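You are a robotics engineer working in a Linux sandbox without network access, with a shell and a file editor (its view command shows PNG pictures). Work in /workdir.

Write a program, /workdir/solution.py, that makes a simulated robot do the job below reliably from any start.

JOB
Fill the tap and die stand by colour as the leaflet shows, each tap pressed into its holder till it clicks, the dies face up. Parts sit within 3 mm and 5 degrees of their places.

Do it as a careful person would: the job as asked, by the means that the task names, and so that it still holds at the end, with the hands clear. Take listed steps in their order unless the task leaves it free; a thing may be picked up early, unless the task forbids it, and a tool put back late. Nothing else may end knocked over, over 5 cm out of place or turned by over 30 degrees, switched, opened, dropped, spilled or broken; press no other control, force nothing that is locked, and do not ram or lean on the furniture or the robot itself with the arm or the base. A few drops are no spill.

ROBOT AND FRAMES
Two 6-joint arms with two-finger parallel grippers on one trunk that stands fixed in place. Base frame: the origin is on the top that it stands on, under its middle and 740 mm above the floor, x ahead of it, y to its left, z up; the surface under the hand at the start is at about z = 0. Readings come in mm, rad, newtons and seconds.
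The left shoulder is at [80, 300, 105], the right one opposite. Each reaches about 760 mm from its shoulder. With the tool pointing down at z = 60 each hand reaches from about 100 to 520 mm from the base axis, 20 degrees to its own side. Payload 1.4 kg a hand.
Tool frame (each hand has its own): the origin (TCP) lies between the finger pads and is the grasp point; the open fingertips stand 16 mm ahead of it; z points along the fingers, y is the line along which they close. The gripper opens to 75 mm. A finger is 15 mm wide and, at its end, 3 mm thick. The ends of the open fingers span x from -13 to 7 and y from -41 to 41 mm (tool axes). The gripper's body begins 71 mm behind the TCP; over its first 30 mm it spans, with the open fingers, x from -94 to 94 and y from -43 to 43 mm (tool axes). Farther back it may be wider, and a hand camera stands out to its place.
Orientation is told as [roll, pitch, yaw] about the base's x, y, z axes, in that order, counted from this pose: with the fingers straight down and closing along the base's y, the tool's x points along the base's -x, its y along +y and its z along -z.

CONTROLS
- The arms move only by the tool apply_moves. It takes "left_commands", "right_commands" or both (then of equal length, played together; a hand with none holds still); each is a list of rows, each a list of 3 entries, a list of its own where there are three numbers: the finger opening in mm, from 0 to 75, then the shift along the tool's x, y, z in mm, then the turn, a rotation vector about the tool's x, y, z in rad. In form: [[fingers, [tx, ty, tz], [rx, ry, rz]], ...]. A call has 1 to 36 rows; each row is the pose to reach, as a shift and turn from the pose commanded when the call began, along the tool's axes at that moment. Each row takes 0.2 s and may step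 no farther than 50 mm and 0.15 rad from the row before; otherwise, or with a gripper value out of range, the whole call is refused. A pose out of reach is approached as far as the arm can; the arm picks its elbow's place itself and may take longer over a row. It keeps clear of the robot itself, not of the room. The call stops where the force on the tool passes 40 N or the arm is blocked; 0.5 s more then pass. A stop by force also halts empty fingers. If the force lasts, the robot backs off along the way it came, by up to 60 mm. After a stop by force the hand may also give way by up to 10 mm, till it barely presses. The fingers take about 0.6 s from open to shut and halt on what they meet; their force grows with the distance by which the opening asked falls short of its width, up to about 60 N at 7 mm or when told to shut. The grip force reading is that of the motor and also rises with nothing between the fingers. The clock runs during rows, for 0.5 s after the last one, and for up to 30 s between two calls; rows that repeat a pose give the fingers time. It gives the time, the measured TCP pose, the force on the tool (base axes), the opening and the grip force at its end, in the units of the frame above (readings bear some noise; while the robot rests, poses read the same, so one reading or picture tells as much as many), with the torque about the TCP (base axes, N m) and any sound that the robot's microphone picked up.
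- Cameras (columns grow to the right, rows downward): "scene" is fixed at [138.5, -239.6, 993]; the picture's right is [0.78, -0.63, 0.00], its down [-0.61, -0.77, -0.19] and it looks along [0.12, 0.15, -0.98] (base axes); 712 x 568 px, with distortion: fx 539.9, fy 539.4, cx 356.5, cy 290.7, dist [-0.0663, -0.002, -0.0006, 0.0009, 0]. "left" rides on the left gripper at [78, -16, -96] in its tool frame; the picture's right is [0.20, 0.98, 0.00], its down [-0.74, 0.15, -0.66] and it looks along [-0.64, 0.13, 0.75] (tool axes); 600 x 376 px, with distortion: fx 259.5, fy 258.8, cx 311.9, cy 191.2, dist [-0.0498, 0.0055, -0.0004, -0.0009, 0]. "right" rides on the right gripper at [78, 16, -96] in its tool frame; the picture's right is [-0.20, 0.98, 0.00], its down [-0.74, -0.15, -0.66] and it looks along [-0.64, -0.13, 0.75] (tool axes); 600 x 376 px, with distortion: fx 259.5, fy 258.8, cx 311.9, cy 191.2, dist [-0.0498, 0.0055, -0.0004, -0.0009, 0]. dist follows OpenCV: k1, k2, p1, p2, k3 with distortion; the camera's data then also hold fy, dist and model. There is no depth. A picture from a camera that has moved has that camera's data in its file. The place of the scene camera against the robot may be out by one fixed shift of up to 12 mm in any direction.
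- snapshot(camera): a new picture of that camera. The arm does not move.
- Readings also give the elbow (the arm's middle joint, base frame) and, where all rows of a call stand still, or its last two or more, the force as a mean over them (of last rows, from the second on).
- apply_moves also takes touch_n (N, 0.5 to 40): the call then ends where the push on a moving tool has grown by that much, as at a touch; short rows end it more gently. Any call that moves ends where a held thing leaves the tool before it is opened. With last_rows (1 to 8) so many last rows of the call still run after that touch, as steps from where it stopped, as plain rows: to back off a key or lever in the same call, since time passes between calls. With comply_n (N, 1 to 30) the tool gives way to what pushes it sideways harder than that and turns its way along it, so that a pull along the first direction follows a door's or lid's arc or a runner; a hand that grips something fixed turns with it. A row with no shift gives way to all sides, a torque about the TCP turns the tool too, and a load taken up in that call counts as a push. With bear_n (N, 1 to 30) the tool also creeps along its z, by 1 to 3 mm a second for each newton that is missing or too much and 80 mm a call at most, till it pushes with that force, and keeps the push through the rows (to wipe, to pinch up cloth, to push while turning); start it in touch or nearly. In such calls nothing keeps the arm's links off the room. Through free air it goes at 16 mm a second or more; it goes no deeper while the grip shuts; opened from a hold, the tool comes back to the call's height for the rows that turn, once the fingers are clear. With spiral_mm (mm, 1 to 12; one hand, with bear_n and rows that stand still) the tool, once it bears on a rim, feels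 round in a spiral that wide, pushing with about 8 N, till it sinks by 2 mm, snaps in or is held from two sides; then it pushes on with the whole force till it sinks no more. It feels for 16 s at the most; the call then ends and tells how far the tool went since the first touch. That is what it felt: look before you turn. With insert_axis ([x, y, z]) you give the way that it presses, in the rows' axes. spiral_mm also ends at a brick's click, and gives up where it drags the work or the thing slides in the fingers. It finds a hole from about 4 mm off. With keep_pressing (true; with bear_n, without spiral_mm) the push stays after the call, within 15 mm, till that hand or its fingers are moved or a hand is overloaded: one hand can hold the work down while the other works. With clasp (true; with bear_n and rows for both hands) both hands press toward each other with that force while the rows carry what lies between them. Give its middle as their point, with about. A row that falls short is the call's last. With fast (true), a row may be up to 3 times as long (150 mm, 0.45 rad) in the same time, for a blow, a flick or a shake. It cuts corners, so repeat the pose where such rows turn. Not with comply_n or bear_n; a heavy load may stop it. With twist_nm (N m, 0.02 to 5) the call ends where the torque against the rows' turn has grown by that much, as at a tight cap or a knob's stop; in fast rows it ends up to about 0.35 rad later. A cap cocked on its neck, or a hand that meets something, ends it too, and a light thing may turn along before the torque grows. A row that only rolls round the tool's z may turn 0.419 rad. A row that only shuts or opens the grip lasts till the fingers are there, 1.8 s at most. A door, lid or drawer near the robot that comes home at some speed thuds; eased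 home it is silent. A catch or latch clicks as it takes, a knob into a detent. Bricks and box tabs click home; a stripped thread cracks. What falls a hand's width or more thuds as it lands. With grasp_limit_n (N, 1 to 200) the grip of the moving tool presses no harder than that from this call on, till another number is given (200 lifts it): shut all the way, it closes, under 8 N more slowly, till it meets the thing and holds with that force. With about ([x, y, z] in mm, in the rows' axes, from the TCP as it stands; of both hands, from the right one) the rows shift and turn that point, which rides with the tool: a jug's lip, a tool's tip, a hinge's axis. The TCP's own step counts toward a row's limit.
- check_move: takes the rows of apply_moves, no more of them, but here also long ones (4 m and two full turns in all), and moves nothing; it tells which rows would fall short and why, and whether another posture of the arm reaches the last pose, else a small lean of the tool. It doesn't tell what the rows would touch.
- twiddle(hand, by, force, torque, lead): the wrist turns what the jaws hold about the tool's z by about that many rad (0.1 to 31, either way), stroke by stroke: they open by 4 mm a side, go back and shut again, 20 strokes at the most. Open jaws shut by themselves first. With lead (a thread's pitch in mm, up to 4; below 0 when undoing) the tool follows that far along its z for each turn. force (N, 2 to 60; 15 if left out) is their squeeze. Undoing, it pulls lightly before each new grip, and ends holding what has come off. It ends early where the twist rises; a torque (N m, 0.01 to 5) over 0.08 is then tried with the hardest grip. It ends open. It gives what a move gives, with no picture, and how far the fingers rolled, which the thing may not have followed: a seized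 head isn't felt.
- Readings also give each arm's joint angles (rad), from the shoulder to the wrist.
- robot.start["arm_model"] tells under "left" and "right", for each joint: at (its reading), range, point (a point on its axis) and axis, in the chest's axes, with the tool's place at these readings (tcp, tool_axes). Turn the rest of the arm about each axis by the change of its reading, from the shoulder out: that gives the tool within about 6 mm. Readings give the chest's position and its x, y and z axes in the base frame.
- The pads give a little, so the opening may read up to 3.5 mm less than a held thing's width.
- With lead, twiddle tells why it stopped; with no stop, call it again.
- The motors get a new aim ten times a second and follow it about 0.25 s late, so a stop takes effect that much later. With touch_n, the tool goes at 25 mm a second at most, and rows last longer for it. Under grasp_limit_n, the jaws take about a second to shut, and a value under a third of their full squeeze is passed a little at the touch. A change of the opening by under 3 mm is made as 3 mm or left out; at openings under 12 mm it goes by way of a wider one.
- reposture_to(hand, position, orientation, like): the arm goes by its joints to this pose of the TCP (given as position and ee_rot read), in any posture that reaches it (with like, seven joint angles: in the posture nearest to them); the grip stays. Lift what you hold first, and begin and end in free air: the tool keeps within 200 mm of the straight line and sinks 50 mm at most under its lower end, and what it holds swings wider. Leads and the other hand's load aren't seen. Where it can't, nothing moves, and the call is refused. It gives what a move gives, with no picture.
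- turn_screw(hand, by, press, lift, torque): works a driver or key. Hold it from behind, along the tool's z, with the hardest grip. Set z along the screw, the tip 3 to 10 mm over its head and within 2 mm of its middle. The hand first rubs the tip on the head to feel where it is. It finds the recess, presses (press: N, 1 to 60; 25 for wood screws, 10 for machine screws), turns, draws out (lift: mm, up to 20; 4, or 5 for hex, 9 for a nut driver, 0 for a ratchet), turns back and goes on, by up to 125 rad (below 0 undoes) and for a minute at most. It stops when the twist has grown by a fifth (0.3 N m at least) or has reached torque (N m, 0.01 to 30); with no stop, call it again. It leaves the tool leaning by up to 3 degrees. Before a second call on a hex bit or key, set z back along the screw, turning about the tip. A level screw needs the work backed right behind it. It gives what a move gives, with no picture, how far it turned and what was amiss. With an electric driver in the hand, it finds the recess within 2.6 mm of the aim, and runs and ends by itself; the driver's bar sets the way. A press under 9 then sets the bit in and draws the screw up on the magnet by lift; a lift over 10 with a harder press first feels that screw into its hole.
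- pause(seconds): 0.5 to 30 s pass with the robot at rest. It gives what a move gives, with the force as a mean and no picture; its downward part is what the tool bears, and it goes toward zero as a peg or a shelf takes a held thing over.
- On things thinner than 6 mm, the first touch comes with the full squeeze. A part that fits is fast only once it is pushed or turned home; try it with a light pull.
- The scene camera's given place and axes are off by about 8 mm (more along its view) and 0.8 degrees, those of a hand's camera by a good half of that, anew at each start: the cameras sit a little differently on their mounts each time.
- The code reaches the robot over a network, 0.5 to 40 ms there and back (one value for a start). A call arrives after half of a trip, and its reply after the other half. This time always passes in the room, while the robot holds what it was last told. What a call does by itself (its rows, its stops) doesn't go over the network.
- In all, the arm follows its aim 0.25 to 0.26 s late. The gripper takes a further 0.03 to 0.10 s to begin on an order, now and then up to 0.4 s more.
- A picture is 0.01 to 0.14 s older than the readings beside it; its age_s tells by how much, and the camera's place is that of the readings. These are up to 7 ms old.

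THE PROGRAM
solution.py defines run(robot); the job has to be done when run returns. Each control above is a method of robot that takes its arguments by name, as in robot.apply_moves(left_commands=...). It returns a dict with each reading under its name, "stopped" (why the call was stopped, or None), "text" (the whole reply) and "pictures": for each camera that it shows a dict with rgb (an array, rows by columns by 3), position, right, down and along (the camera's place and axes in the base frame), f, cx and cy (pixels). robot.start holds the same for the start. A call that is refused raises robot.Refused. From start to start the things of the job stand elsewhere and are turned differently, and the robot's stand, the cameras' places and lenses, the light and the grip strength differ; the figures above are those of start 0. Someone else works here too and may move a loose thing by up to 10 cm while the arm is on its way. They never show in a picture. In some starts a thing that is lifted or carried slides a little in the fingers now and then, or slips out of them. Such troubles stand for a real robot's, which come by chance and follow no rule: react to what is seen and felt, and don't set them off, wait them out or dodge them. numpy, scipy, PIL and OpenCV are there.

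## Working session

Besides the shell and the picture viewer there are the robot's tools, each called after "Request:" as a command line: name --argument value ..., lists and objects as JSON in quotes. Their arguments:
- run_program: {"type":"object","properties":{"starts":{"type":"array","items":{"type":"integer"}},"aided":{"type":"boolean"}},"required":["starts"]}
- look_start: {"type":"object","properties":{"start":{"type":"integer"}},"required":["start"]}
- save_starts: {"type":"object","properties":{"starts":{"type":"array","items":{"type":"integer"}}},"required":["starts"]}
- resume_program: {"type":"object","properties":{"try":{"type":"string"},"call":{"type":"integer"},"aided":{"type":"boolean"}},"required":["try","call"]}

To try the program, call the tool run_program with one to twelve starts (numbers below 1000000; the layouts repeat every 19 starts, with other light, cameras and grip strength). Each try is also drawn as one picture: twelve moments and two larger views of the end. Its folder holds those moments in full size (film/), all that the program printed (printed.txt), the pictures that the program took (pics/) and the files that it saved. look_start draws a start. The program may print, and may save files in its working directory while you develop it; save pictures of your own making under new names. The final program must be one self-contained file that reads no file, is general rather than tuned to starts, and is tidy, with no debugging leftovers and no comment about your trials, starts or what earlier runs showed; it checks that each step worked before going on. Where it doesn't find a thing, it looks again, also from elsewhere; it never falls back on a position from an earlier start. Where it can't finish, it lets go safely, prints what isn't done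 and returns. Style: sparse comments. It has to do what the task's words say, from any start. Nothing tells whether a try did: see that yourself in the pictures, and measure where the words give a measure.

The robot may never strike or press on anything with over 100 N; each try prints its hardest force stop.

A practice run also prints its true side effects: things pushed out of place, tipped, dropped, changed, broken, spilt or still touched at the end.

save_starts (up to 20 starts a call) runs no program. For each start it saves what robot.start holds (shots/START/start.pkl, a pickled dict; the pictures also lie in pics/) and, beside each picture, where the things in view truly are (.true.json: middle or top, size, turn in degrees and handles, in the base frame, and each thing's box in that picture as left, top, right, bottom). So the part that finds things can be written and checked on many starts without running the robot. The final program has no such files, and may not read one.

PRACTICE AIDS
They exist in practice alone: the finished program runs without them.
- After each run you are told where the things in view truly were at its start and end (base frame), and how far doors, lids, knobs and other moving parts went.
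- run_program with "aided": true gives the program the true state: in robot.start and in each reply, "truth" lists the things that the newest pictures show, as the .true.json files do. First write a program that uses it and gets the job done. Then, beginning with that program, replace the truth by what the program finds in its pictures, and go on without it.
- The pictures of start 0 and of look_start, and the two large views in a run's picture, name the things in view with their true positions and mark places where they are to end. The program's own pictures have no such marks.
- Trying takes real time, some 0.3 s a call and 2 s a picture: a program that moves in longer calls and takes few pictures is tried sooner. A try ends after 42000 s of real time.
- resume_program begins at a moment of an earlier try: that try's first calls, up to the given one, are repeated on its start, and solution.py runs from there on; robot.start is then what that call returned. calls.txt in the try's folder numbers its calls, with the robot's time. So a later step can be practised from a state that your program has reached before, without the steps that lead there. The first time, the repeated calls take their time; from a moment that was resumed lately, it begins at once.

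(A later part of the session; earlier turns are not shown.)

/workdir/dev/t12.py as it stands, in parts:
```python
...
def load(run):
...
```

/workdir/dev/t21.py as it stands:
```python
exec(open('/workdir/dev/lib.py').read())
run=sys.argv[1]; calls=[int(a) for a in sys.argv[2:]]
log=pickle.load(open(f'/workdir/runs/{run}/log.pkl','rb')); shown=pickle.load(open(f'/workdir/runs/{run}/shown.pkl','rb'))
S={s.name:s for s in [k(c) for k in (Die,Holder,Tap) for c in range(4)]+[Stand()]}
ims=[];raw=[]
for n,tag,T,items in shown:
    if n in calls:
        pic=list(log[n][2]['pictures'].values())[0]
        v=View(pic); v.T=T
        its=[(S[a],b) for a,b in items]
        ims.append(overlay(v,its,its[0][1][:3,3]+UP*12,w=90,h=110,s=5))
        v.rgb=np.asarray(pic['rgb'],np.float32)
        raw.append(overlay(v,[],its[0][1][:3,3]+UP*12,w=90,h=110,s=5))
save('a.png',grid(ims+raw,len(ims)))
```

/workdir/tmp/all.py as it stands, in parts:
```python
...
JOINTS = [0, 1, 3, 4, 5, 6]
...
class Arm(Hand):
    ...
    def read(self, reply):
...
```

```bash
cd /workdir; n(){ awk -v a=$2 -v b=$3 '$1>=a && $1<=b' runs/$1/notes.txt | grep -v -e pulse -e ' stand ' -e 'witness holder' -e ' holder [01]' | cut -c1-${4:-130} | sed 's/  */ /g'; }; n 018_start264 398 480 200; echo; n 018_start253 336 400
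```

```text
 398 yellow tap right (yaw 25 tilt 20) 3.0 [ 399.4 -100.2 28. ]
 400 spot 0.91 21 [-1.1 -0.3 0.1]
 402 spot 0.91 14 [-0.7 -0.7 0.1]
 402 at grasp [ 6. 1.2 -12.9]
 404 spot 0.92 14 [-0.6 -0.5 0.1]
 404 at grasp [ 0.6 0.4 -0.9]
 405 gap 8.6 53.1
 406 in hand 0.6 24 [ 0.5 -0. -0.4] [ 0.5 6.5 -0.2]
 410 in hand 0.93 37 [ 0.4 0. -0.2] [ 0.1 5.8 -0. ]
 411 ERR [ 1.6 0.6 -0.2]
 411 miss [-1.1 0.3 0. ] -10.68 tilt 0.1
 415 in hand 0.95 38 [ 0.4 0. -0.2] [ 0.4 6.1 -0.1]
 416 ERR [ 0.2 0.3 -1. ]
 416 miss [-1. 0.8 0. ] -1.54 tilt 0.3
 422 in hand 0.98 39 [ 0.5 0.1 -0.3] [-0.9 6.4 0.3]
 423 ERR [ 0.7 0.5 -1.8]
 423 miss [ 0.8 -0.2 0. ] -0.26 tilt 0.7
 424 lower -5 [-1.1 0.3 -0.8]
 425 lower -9 [-1.3 -0.2 -2.1]
 426 lower -12 [-1.2 -0.3 -2.3]
 427 nudge [-2.2 -1.2 -2.7]
 430 in hand 0.97 39 [ 0.6 0.1 -0.4] [-1.2 7.1 0.5]
 431 ERR [-0.3 0.7 -1.1]
 431 miss [3.7 2.6 0. ] -0.6 tilt 2.0
 434 in hand 0.98 39 [ 0.5 0.1 -0.3] [-0.5 6.4 0.2]
 435 ERR [ 0.3 0.5 -1.8]
 435 miss [-1. 0.9 0. ] -1.29 tilt 0.1
 438 in hand 0.98 39 [ 0.5 0.1 -0.4] [-1.3 7.1 0.5]
 439 ERR [ 0.4 0.1 -1.2]
 439 miss [ 0.3 -0.8 0. ] -0.75 tilt 0.6
 440 lower -5 [-0.3 0.4 -1.5]
 441 lower -9 [-0.2 0.5 -1.7]
 442 lower -12 [-0.4 0.7 -1.9]
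 443 nudge [-3. -1.7 -7.7]
 444 sink 12 [ -1.6 -0.6 -12.4] [2.6, 1.3, 1.2] False
 445 sink 19 [ -1.6 -0.9 -21.4] [0.0, 0.0, 2.0] False
 446 sink 24 [ -1.8 -0.3 -22.1] [-0.5, 0.2, 3.4] False
 447 REMARK None ['right hand out of reach, approached as far as the arm can: row 3 (row 3: the arm would meet the other arm; short by 7.0 mm and 0.035 rad)']
 447 SNAG the arm was stopped
 447 TRUE yellow ringed tap [407.0, -101.0, 73.0] tilt 1 [29.0, 117.0]
 450 in hand 0.88 35 [-0.4 0.5 -0.4] [-6.4 1.3 2.4]
 451 ERR [ 1.3 -0. -1.6]
 451 miss [17. 9.5 0. ] -3.28 tilt 4.6
 458 in hand 0.96 38 [-0.7 0.3 -0.1] [-2.7 -1.1 1. ]
 459 ERR [ 1. 0.9 -1.5]
 459 miss [3.1 0.9 0. ] 1.0 tilt 1.4
 463 in hand 0.96 38 [-0.7 0.4 -0.1] [-4.1 -1.1 1.5]
 464 ERR [ 1.4 0.4 -1.3]
 464 miss [0.2 0.3 0. ] 0.22 tilt 0.9
 465 lower -5 [-3.5 -2.2 -5.8]
 466 lower -9 [-3.7 -2.1 -6.8]
 467 sink 12 [ -3.5 -1. -12.5] [2.7, 2.1, 1.0] False
 468 sink 19 [ -2.4 -1.8 -16.5] [0.7, 2.8, 0.9] False
 469 sink 24 [ -3.3 -1. -20.9] [0.1, 0.9, 3.7] False
 470 press 10 [ 394.2 -102.9 28.7] [2.0, 2.5, 9.5] False
 471 press 14.4 [ 393. -103.4 28. ] [2.8, 2.0, 15.2] False
 472 press 18.8 [ 390.8 -104.3 25.6] [2.7, 2.0, 19.7] False
 473 press 23.2 [ 389.8 -104.7 24.5] [1.8, 3.6, 22.3] False
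 474 press 27.6 [ 388.9 -104.8 20.6] [2.5, 3.0, 25.7] False
 475 REMARK None ['heard: snap']
 475 press 32.0 [ 390.6 -103.3 18. ] [2.7, 1.4, 31.1] True
 476 REMARK None ['right hand out of reach, approached as far as the arm can: row 6 (row 6: the arm would meet the other arm; short by 11.0 mm and 0.035 rad)']
 476 SNAG the arm was stopped
 476 TRUE yellow ringed tap [406.0, -101.0, 72.0] tilt 0 [28.0, 116.0]
 477 REMARK None ['right hand out of reach, approached as far as the arm can: row 1 (row 1: the arm would meet the other arm; short by 19.0 mm and 0.017 rad)']
 478 REMARK None ['heard: pop']
 479 in hand 0.71 28 [-3.3 1.1 -0.3] [-13.2 -16.3 4.9]
 480 ERR [ 1.8 0.8 -2.6]
 480 miss [34.3 34.8 0. ] 26.94 tilt 12.1
 480 SNAG the part has turned in the fingers
 480 TRUE yellow ringed tap [379.0, -131.0, 70.0] tilt 4 [26.0, 115.0]

 336 seated? yellow tap 0.88 30 0.89 0.1 0.5
 336 red tap right (yaw 1 tilt 10) 2.1 [ 407.2 -370. 28. ]
 338 spot 0.66 23 [-0.6 0.7 -0.1]
 340 spot 0.8 29 [-0.4 -0.8 -0.1]
 340 at grasp [ 3.4 -1.3 -10.6]
 345 spot 0.81 29 [-0.3 -0.1 -0.2]
 345 at grasp [ 0.4 0.2 -1.3]
 346 gap 12.4 51.8
 347 in hand 0.77 29 [-0.3 0.4 0.2] [-1.3 -1.8 0.2]
 350 SLID 0.83 32 [ 8.4 0.3 13.1] [ -6.5 132.3 4.1]
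 350 ERR [-0.6 1. 1.4]
 350 miss [ 7.1 -1.9 0. ] 3.55 tilt 6.8
 350 SNAG the part has turned in the fingers
 350 TRUE red ringed tap [405.0, -364.0, 103.0] tilt 1 [54.0, 152.0]
 353 in hand 0.9 34 [-0.3 -0. 0.4] [-0.6 -3.7 0.5]
 353 ERR [-0.9 0.3 1.6]
 353 miss [ 2.5 -0.3 0. ] -8.9 tilt 0.4
 358 in hand 0.85 32 [-0.4 -0. 0.5] [-1.6 -5.3 1.2]
 358 ERR [-0.6 0.3 2.2]
 358 miss [ 0. -1.2 0. ] -0.31 tilt 0.4
 360 in hand 0.87 33 [-0.4 -0. 0.6] [-1.5 -5.5 1.1]
 360 ERR [-0.6 0.8 2.4]
 360 miss [-0. -0.5 0. ] -0.08 tilt 0.2
 361 lower -5 [-0.3 0.9 -3.2]
 362 lower -9 [-0.3 1. -3.5]
 363 lower -12 [-0.4 1.5 -3.6]
 364 nudge [-0.9 2.1 -3.7]
 367 in hand 0.85 32 [-0.5 0.1 0.4] [-2.6 -5.2 1.4]
 367 ERR [-0.7 0.4 1.4]
 367 miss [-1.8 0.2 0. ] -5.13 tilt 1.4
 372 in hand 0.9 34 [-0.4 0.1 0.4] [-2.1 -4.9 1.2]
 372 ERR [-0.7 1.1 1.6]
 372 miss [0.7 1.1 0. ] 0.0 tilt 2.6
 379 in hand 0.88 33 [-0.4 0. 0.4] [-2.2 -4.9 1.4]
 379 ERR [-1.2 0.8 2. ]
 379 miss [-1. -1.3 0. ] -0.53 tilt 0.5
 382 in hand 0.88 33 [-0.5 -0. 0.5] [-1.4 -4.8 1. ]
 382 ERR [-1.4 0.8 2. ]
 382 miss [0.1 0. 0. ] -0.5 tilt 0.3
 383 lower -5 [-2.4 1.1 -4.7]
 384 lower -9 [-3.4 1.1 -9. ]
 385 sink 12 [ -3. 1.2 -11.4] [2.5, 0.0, 0.2] False
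 386 sink 19 [ -2.6 2. -14.2] [1.2, -0.6, 4.1] False
 387 sink 24 [ -1.2 -0. -14.1] [3.3, 1.7, 5.3] False
 388 sink 24 [ 2.5 1. -17.9] [-2.0, -0.3, 4.1] False
 389 press 10 [ 408.4 -368.9 33.8] [-0.4, -0.7, 7.2] False
 390 press 14.4 [ 407.1 -368.1 33.3] [-1.8, -0.2, 12.1] False
 391 press 18.8 [ 405.9 -368.3 32.6] [-0.6, -0.1, 16.0] False
 392 press 23.2 [ 404.4 -368.1 30.7] [0.5, 0.5, 20.1] False
 393 press 27.6 [ 402.5 -367.4 26.5] [2.2, -0.4, 23.5] False
 394 press 32.0 [ 395.8 -365.7 9.8] [3.4, 0.3, 22.8] False
 395 REMARK None ['heard: snap']
 395 press 36.4 [ 399.8 -366.4 4.8] [-0.1, -0.8, 31.1] True
 397 SLID 0.86 36 [ 1.8 -0.1 -12.5] [ -3. 130.4 3.8]
 400 TRUE red ringed tap [407.0, -365.0, 77.0] tilt 0 [28.0, 126.0]
```

```bash
cd /workdir; cat > dev/n.sh <<'E'
#!/bin/sh
awk -v a=$2 -v b=$3 '$1>=a && $1<=b' /workdir/runs/$1/notes.txt | grep -v -e pulse -e ' stand ' -e 'witness holder' -e ' holder [01]' | sed 's/  */ /g; s/np.float64//g; s/array//g' | cut -c1-${4:-130}
E
chmod +x dev/n.sh; dev/n.sh 018_start264 65 85 | grep -v spot; dev/n.sh 018_start264 129 137 220; dev/n.sh 018_start264 184 215; echo; dev/n.sh 018_start257 98 175 | grep -v -e ' lower -[59]' -e spot; dev/n.sh 018_start258 344 392 | grep spot;  dev/n.sh 018_start253 301 308 | grep spot; python3 dev/t21.py 018_start258 346 355 391 393
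```

```text
 65 seated? red die 0.93 57 1.0 0.3 0.8
 65 green die right (yaw 35 tilt 27) 8.5 [ 339.1 -231.9 22. ]
 69 at grasp [ 4.4 7.6 -17.5]
 73 at grasp [ 0.5 0.3 -5.1]
 79 at grasp [2.7 0.4 4.2]
 82 at grasp [2.6 0.4 4.2]
 85 SNAG the fingers do not get round the part
 85 TRUE green banded die [540.0, 35.0, 9.0] tilt 0 [0.0, 18.0]
 85 green die left (yaw -41 tilt 27) 8.7 [ 210. -135. 0.]
 129 seated? green die 1.0 48 1.0 0.6 1.1
 129 blue die right (yaw 103 tilt 20) 8.0 [ 338.7 -304.2 22. ]
 131 spot 0.98 63 [-1.7 1.7 -2.7]
 133 spot 0.89 55 [-1. 0.7 -1.4]
 133 at grasp [ -2. 9.3 -12.1]
 134 REMARK None ["right hand out of reach, approached as far as the arm can: row 2 (row 2: the arm would meet the robot's body; short by 9.0 mm and 0.017 rad)"]
 137 SNAG the arm was stopped
 137 TRUE blue banded die [154.0, 183.0, 11.0] tilt 0 [0.0, 22.0]
 137 blue die left (yaw -29 tilt -10) 8.8 [195. 105. 0.]
 184 seated? blue die 0.9 53 1.0 0.1 0.2
 184 yellow die left (yaw -26 tilt 48) 46.2 [ 210. -135. 0.]
 188 spot 0.97 68 [-0.8 1.8 1. ]
 190 spot 0.93 65 [-0.7 1.3 0.6]
 190 at grasp [ 10.5 -5.7 -10.4]
 196 spot 0.53 37 [ 2.7 -0.8 0.5]
 196 at grasp [ 3.4 -2.1 1.5]
 199 spot 0.51 36 [ 1.4 -0.7 1.2]
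 199 at grasp [-0.3 -0.5 0.9]
 200 gap 28.9 53.3
 201 SLID 0.62 31 [-1.7 -0.1 5.6] [ 5.5 121.3 -9. ]
 202 SNAG no way to set the part down
 202 TRUE yellow banded die [664.0, 7.0, 21.0] tilt 0 [15.0, 26.0]
 203 SNAG no way to set the part down
 203 TRUE yellow banded die [662.0, 8.0, 37.0] tilt 1 [31.0, 43.0]
 204 SNAG no way to set the part down
 204 TRUE yellow banded die [662.0, 8.0, 72.0] tilt 1 [66.0, 77.0]
 207 SLID 0.62 31 [-2.9 0. 4.3] [ 2.9 -20. -4.8]
 213 TRUE yellow banded die [140.0, 95.0, 15.0] tilt 90 [0.0, 31.0]
 213 yellow die left (yaw -120 tilt 10) 53.7 [260.5 105. 15. ]
 215 spot 0.34 23 [ 4.5 3.8 -0.5]
 215 SNAG the part is not where it was
 215 TRUE yellow banded die [140.0, 95.0, 15.0] tilt 90 [0.0, 31.0]

 98 seated? blue die 0.91 56 1.0 0.3 0.4
 98 yellow die right (yaw -84 tilt -20) 28.6 [ 336.5 -101.3 22. ]
 102 at grasp [ 0.8 7.9 -7.9]
 105 at grasp [0.4 0.3 1.5]
 106 gap 28.6 52.0
 107 in hand 0.96 27 [ 0.1 -0.3 -0.4] [-1.9 -4.9 -0.7]
 110 in hand 0.93 26 [ 0.2 0.2 -0. ] [-3. 0.5 -1.1]
 110 ERR [10.5 0.5 -1.6] rim [ 336.7 -100.8 27. ]
 110 miss [1. 3.2 0. ] -3.61 tilt 0.5
 113 in hand 0.96 27 [ 0.4 0.1 -0.2] [-2.3 -1.7 -0.8]
 113 ERR [ 9.9 1.6 -1.5] rim [ 336.6 -101.4 26.8]
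 113 miss [-0. -0.4 0. ] -1.74 tilt 1.2
 116 lower -12 [-2.8 10.9 -0.2]
 119 in hand 1.0 28 [ 0.3 0.1 -0.1] [-1.3 -2.1 -0.4]
 119 ERR [10. 0.9 -0.6] rim [ 336.7 -101.1 26.9]
 119 miss [ 4.6 -10.4 0. ] 2.29 tilt 6.1
 119 SNAG the part has turned in the fingers
 119 TRUE yellow banded die [343.0, -90.0, 34.0] tilt 7 [26.0, 42.0]
 122 in hand 0.83 24 [ 0.4 0.3 -0.1] [-1.3 -1.2 -0.5]
 122 ERR [10.4 1.3 -0.3] rim [ 336.4 -101.4 26.5]
 122 miss [2.3 2.3 0. ] -8.82 tilt 0.7
 126 in hand 0.96 27 [ 0.3 0.2 -0.2] [-2. -1.4 -0.7]
 126 ERR [10.8 1.6 -1. ] rim [ 335.8 -101.7 26.2]
 126 miss [-0.3 -0.1 0. ] -1.76 tilt 0.8
 129 lower -12 [-2. 6.5 -0.5]
 132 in hand 1.0 28 [ 0.4 0.1 -0.4] [-1.2 -3.3 -0.4]
 132 ERR [11.4 0.8 -1.6] rim [ 335.7 -101.4 27.3]
 132 miss [ 3.6 -7.8 0. ] -0.33 tilt 2.3
 138 in hand 0.96 27 [ 0.3 0.2 -0.2] [-2.5 -0. -0.9]
 138 ERR [11.4 0.6 -1.4] rim [ 335.5 -100.3 26.7]
 138 miss [0.1 1.3 0. ] 0.3 tilt 1.5
 141 in hand 0.93 26 [ 0.5 0.1 -0.4] [-1.9 -3. -0.7]
 141 ERR [11.5 0.3 -1.5] rim [ 335.5 -100.4 27. ]
 141 miss [ 0.3 -0.1 0. ] -0.55 tilt 1.2
 144 lower -12 [-2.3 4.8 -0.7]
 147 in hand 0.96 27 [ 0.3 0.2 -0.2] [-1.9 -0.9 -0.7]
 147 ERR [11.1 0.2 -1.2] rim [ 335.6 -100.6 27.2]
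 147 miss [ 5.2 -4. 0. ] 0.97 tilt 2.5
 149 in hand 0.93 26 [ 0.3 0.1 -0.2] [-1.7 -1.5 -0.6]
 149 ERR [10.2 1.3 -1.2] rim [ 336.8 -101.4 26.9]
 149 miss [ 1.6 -1.4 0. ] -0.31 tilt 0.1
 155 in hand 0.93 26 [ 0.6 0.1 -0.6] [-2.3 -3. -0.8]
 155 ERR [11. 0.3 -1.7] rim [ 336. -100.8 26.7]
 155 miss [-0.7 1.1 0. ] 0.06 tilt 1.1
 157 in hand 0.89 25 [ 0.5 0.1 -0.4] [-2.3 -2.5 -0.8]
 157 ERR [11.4 0.2 -1.2] rim [ 335.6 -100.6 26.8]
 157 miss [-0.5 0.2 0. ] -0.43 tilt 0.7
 160 lower -12 [ 0.9 6. -0.2]
 163 TRUE yellow banded die [348.0, -96.0, 30.0] tilt 14 [20.0, 40.0]
 164 seated? yellow die 0.96 46 1.0 4.0 6.0
 166 seated? yellow die 0.91 53 0.92 6.3 12.3
 346 spot 0.76 8 [-2.4 0.8 -0. ]
 355 spot 0.63 9 [-0. 0.5 0. ]
 364 spot 0.0 0 [-2.5 1.2 0. ]
 373 spot 0.61 7 [-2.3 0.3 0. ]
 382 spot 0.59 8 [-1.5 0.6 0. ]
 391 spot 0.91 10 [-3.6 -0.2 -0. ]
 303 spot 0.56 9 [-0.9 1.3 0. ]
 307 spot 0.77 19 [ 0. 0. -0.1]
```

View /workdir/tmp/a.png

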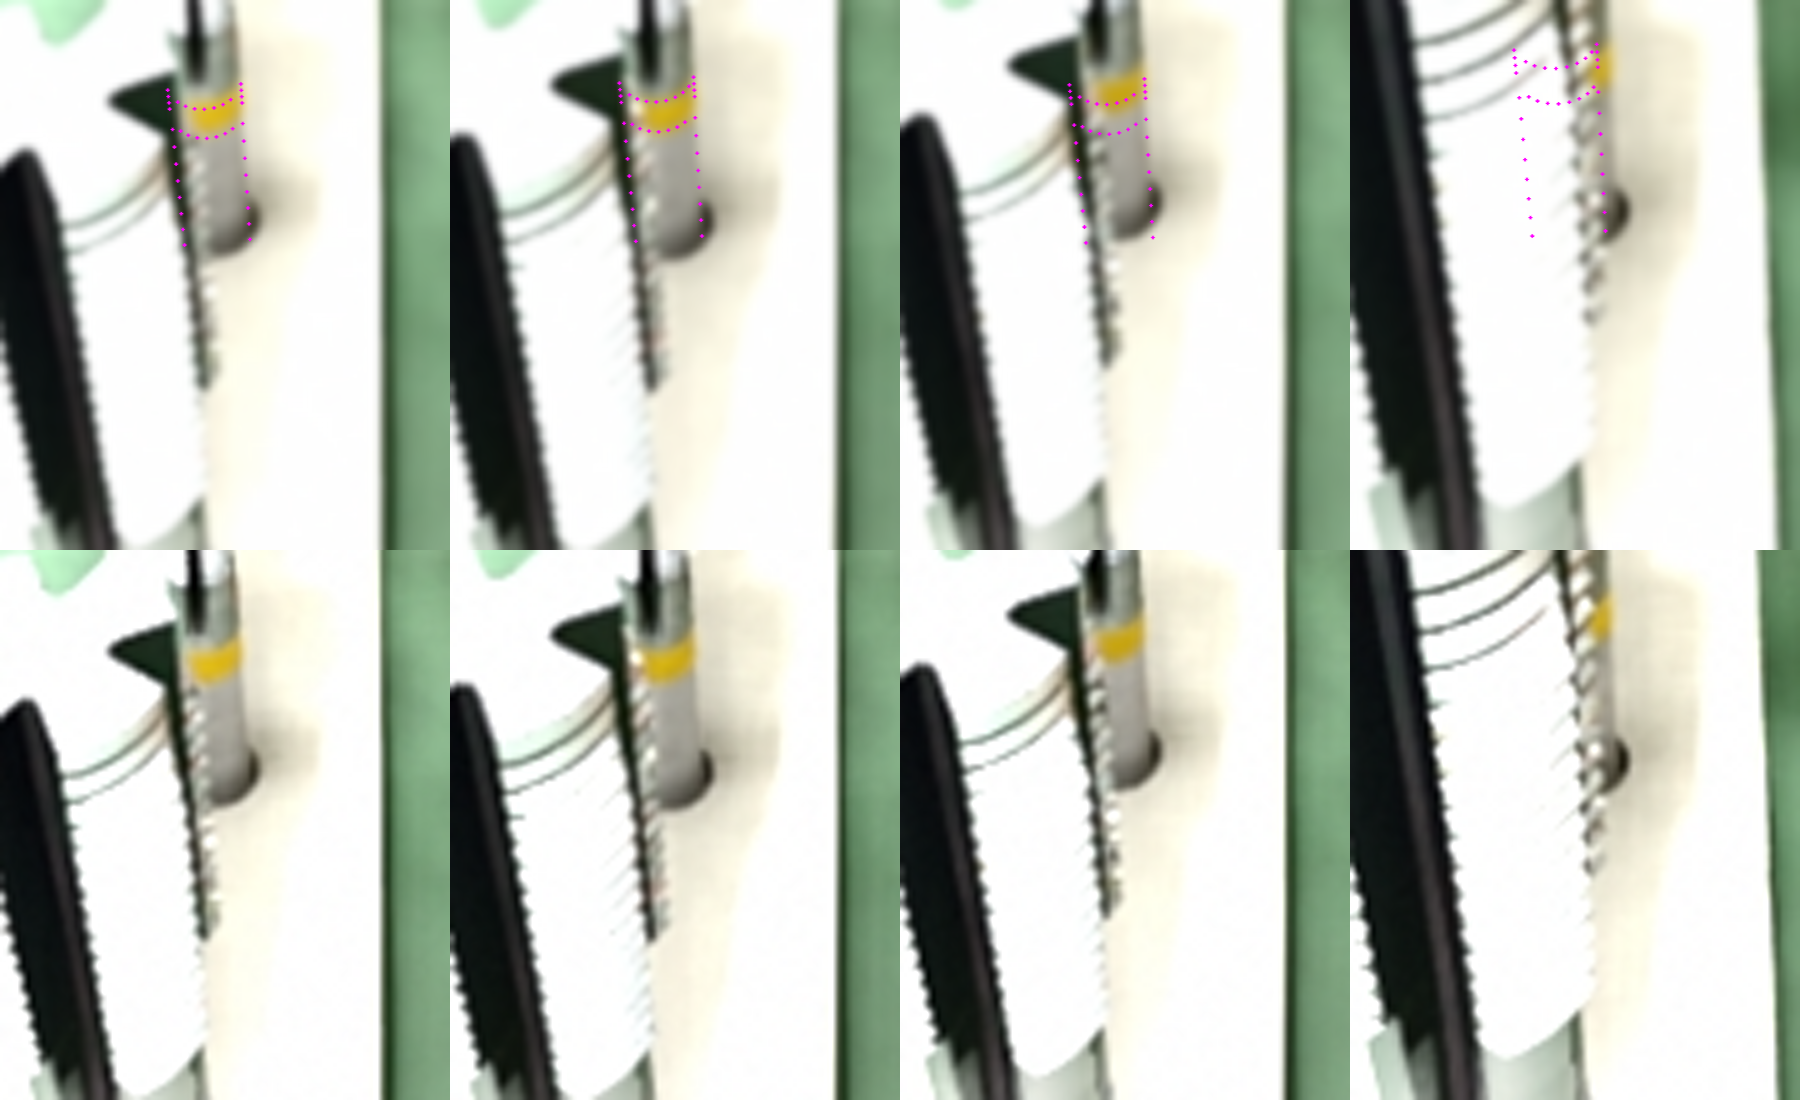

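```bash
cd /workdir; dev/n.sh 018_start257 113 160 | grep lower; awk '$1>=66 && $1<=85' runs/018_start264/notes.txt | grep -e pulse | sed 's/  */ /g'; cat > dev/t43.py <<'E'
exec(open('/workdir/dev/lib.py').read())
def dump(run,a,b):
    log=pickle.load(open(f'/workdir/runs/{run}/log.pkl','rb'))
    for i in range(a,b+1):
        n,k,r=log[i]
        if n=='apply_moves':
            s=list(k)[0].split('_')[0]; print(i,s[0],len(k[s+'_commands']),r[s+'_position'],np.array(r[s+'_joint angles'])[JOINTS].round(3).tolist(),r[s+'_force'],r[s+'_elbow'])
dump(sys.argv[1],int(sys.argv[2]),int(sys.argv[3]))
E
python3 dev/t43.py 018_start257 112 116;python3 dev/t43.py 018_start264 70 79; python3 dev/t43.py 018_start264 132 134; python3 dev/t43.py 018_start264 409 409; python3 dev/t43.py 018_start264 446 447; python3 dev/t43.py 018_start264 408 408;  python3 dev/t21.py 018_start264 190 196 199 201
```

```text
 114 lower -5 [-0.5 2. 0. ]
 115 lower -9 [-1.5 5.2 -0.2]
 116 lower -12 [-2.8 10.9 -0.2]
 127 lower -5 [-0.3 1.8 -0.1]
 128 lower -9 [-0.9 3. -0.3]
 129 lower -12 [-2. 6.5 -0.5]
 142 lower -5 [-0.2 -0.5 -0.5]
 143 lower -9 [-1.1 1.2 -0.4]
 144 lower -12 [-2.3 4.8 -0.7]
 158 lower -5 [ 1.8 0.7 -0. ]
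 159 lower -9 [ 1.2 3.7 -0.2]
 160 lower -12 [ 0.9 6. -0.2]
 71 pulse [0.9 2.6 5. ] [ 0. 0. -13.1 2.2 -8.4 0. ] [ -0.8 7. -53.6 27.6 -5.6 -1.7]
 72 pulse [-1.8 0.1 -9. ] [ 0. 0. 25.7 -15. -6.2 0. ] [-0.3 0.3 5.1 0.2 -3.4 -0. ]
 74 pulse [ 0.5 0.3 -6.3] [ 0. 0. 19.7 -18. 0. 0. ] [ -1.3 -0.5 32.6 -18.1 3.3 -0.3]
 75 pulse [1.4 2.7 4.7] [ 0. 0. -12. 0. -7.3 0. ] [-0.6 -1.3 2.6 -2.8 -6.3 -1.4]
 76 pulse [1.6 2. 4.6] [ 0. 0. -11.5 0. -3.7 0. ] [-0.1 -0.3 -0.3 0.7 0. -0. ]
 77 pulse [1.6 2.1 4.3] [ 0. 0. -11.2 0. -4. 0. ] [-0.1 -2.1 4.8 -4.3 -0.8 -0.1]
 78 pulse [1.5 1.9 4.4] [ 0. 0. -11. 0. -3.7 0. ] [ 0.1 -21.2 43.8 -28.3 0.2 -0.1]
 80 pulse [2.7 0.4 5.2] [ 0. 0. -12.5 0. 6.8 0. ] [ 1.8 -11.5 23.1 -16.2 3.5 1. ]
 81 pulse [2.9 0. 5. ] [ 0. 0. -12.1 0. 9.5 0. ] [ -0.6 -10.9 22.2 -14.7 0. -0.6]
112 r 2 [349.9, -99.3, 53.0] [0.305, 0.398, 1.759, 1.051, 1.175, 1.377] [0.7, 0.1, 0.1] [177.0, -263.2, 348.0]
114 r 2 [348.2, -98.3, 46.5] [0.305, 0.421, 1.761, 1.051, 1.164, 1.377] [-0.7, -2.7, 3.1] [182.0, -261.1, 345.9]
115 r 2 [347.2, -95.7, 46.4] [0.305, 0.429, 1.761, 1.049, 1.141, 1.377] [-3.2, -1.6, 4.3] [183.9, -261.0, 345.0]
116 r 2 [345.9, -90.9, 46.3] [0.305, 0.447, 1.758, 1.052, 1.103, 1.377] [-2.5, -1.3, 5.9] [187.9, -259.9, 342.9]
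70 r 3 [533.4, 37.9, 22.1] [0.621, 1.122, 0.548, 0.984, 1.59, 0.063] [-3.3, -2.8, -1.7] [270.2, -150.0, 220.2]
71 r 2 [535.7, 40.0, 33.5] [0.62, 1.129, 0.494, 1.011, 1.585, 0.061] [1.3, 0.5, 1.0] [270.9, -150.2, 217.9]
72 r 2 [534.8, 39.8, 31.7] [0.62, 1.129, 0.499, 1.011, 1.581, 0.061] [1.3, 1.0, 0.1] [270.9, -150.2, 217.9]
74 r 2 [534.0, 37.6, 22.8] [0.618, 1.129, 0.532, 0.993, 1.585, 0.061] [0.6, 1.7, 4.7] [270.9, -150.2, 217.9]
75 r 2 [533.7, 38.2, 22.8] [0.618, 1.127, 0.534, 0.99, 1.578, 0.059] [-1.0, -0.2, 3.2] [270.9, -150.2, 217.9]
76 r 2 [533.7, 38.1, 23.0] [0.618, 1.127, 0.534, 0.991, 1.578, 0.059] [1.5, 0.5, 1.2] [270.9, -150.2, 217.9]
77 r 2 [533.8, 38.2, 23.1] [0.618, 1.126, 0.539, 0.986, 1.578, 0.059] [4.2, 2.6, 4.2] [271.1, -150.9, 219.0]
78 r 2 [533.5, 38.0, 22.9] [0.618, 1.105, 0.583, 0.958, 1.578, 0.059] [4.1, 2.6, 4.3] [268.9, -152.0, 223.9]
132 r 5 [150.0, 177.5, 41.4] [1.368, 0.714, 1.187, 0.901, 1.428, -0.367] [0.3, -1.0, 0.7] [99.0, -111.1, 305.1]
134 r 3 [149.1, 181.9, 39.0] [1.37, 0.721, 1.185, 0.881, 1.424, -0.363] [-0.6, -3.9, -0.8] [98.9, -110.1, 303.0]
409 l 15 [346.6, -2.3, 213.5] [0.801, 0.239, 1.258, 1.068, 1.534, -0.037] [-2.0, 1.1, -1.5] [117.1, 241.1, 361.0]
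446 r 2 [403.1, -99.5, 110.8] [0.529, 0.295, 1.546, 0.92, 1.583, 0.049] [-0.5, 0.2, 3.4] [143.0, -251.2, 358.1]
447 r 4 [402.6, -100.0, 110.0] [0.527, 0.295, 1.546, 0.923, 1.581, 0.047] [-0.7, -0.7, 5.3] [143.9, -251.0, 358.1]
408 r 12 [407.2, -99.0, 148.4] [0.524, 0.312, 1.375, 1.068, 1.578, 0.044] [-3.1, -0.6, -1.2] [148.0, -249.9, 355.8]
```

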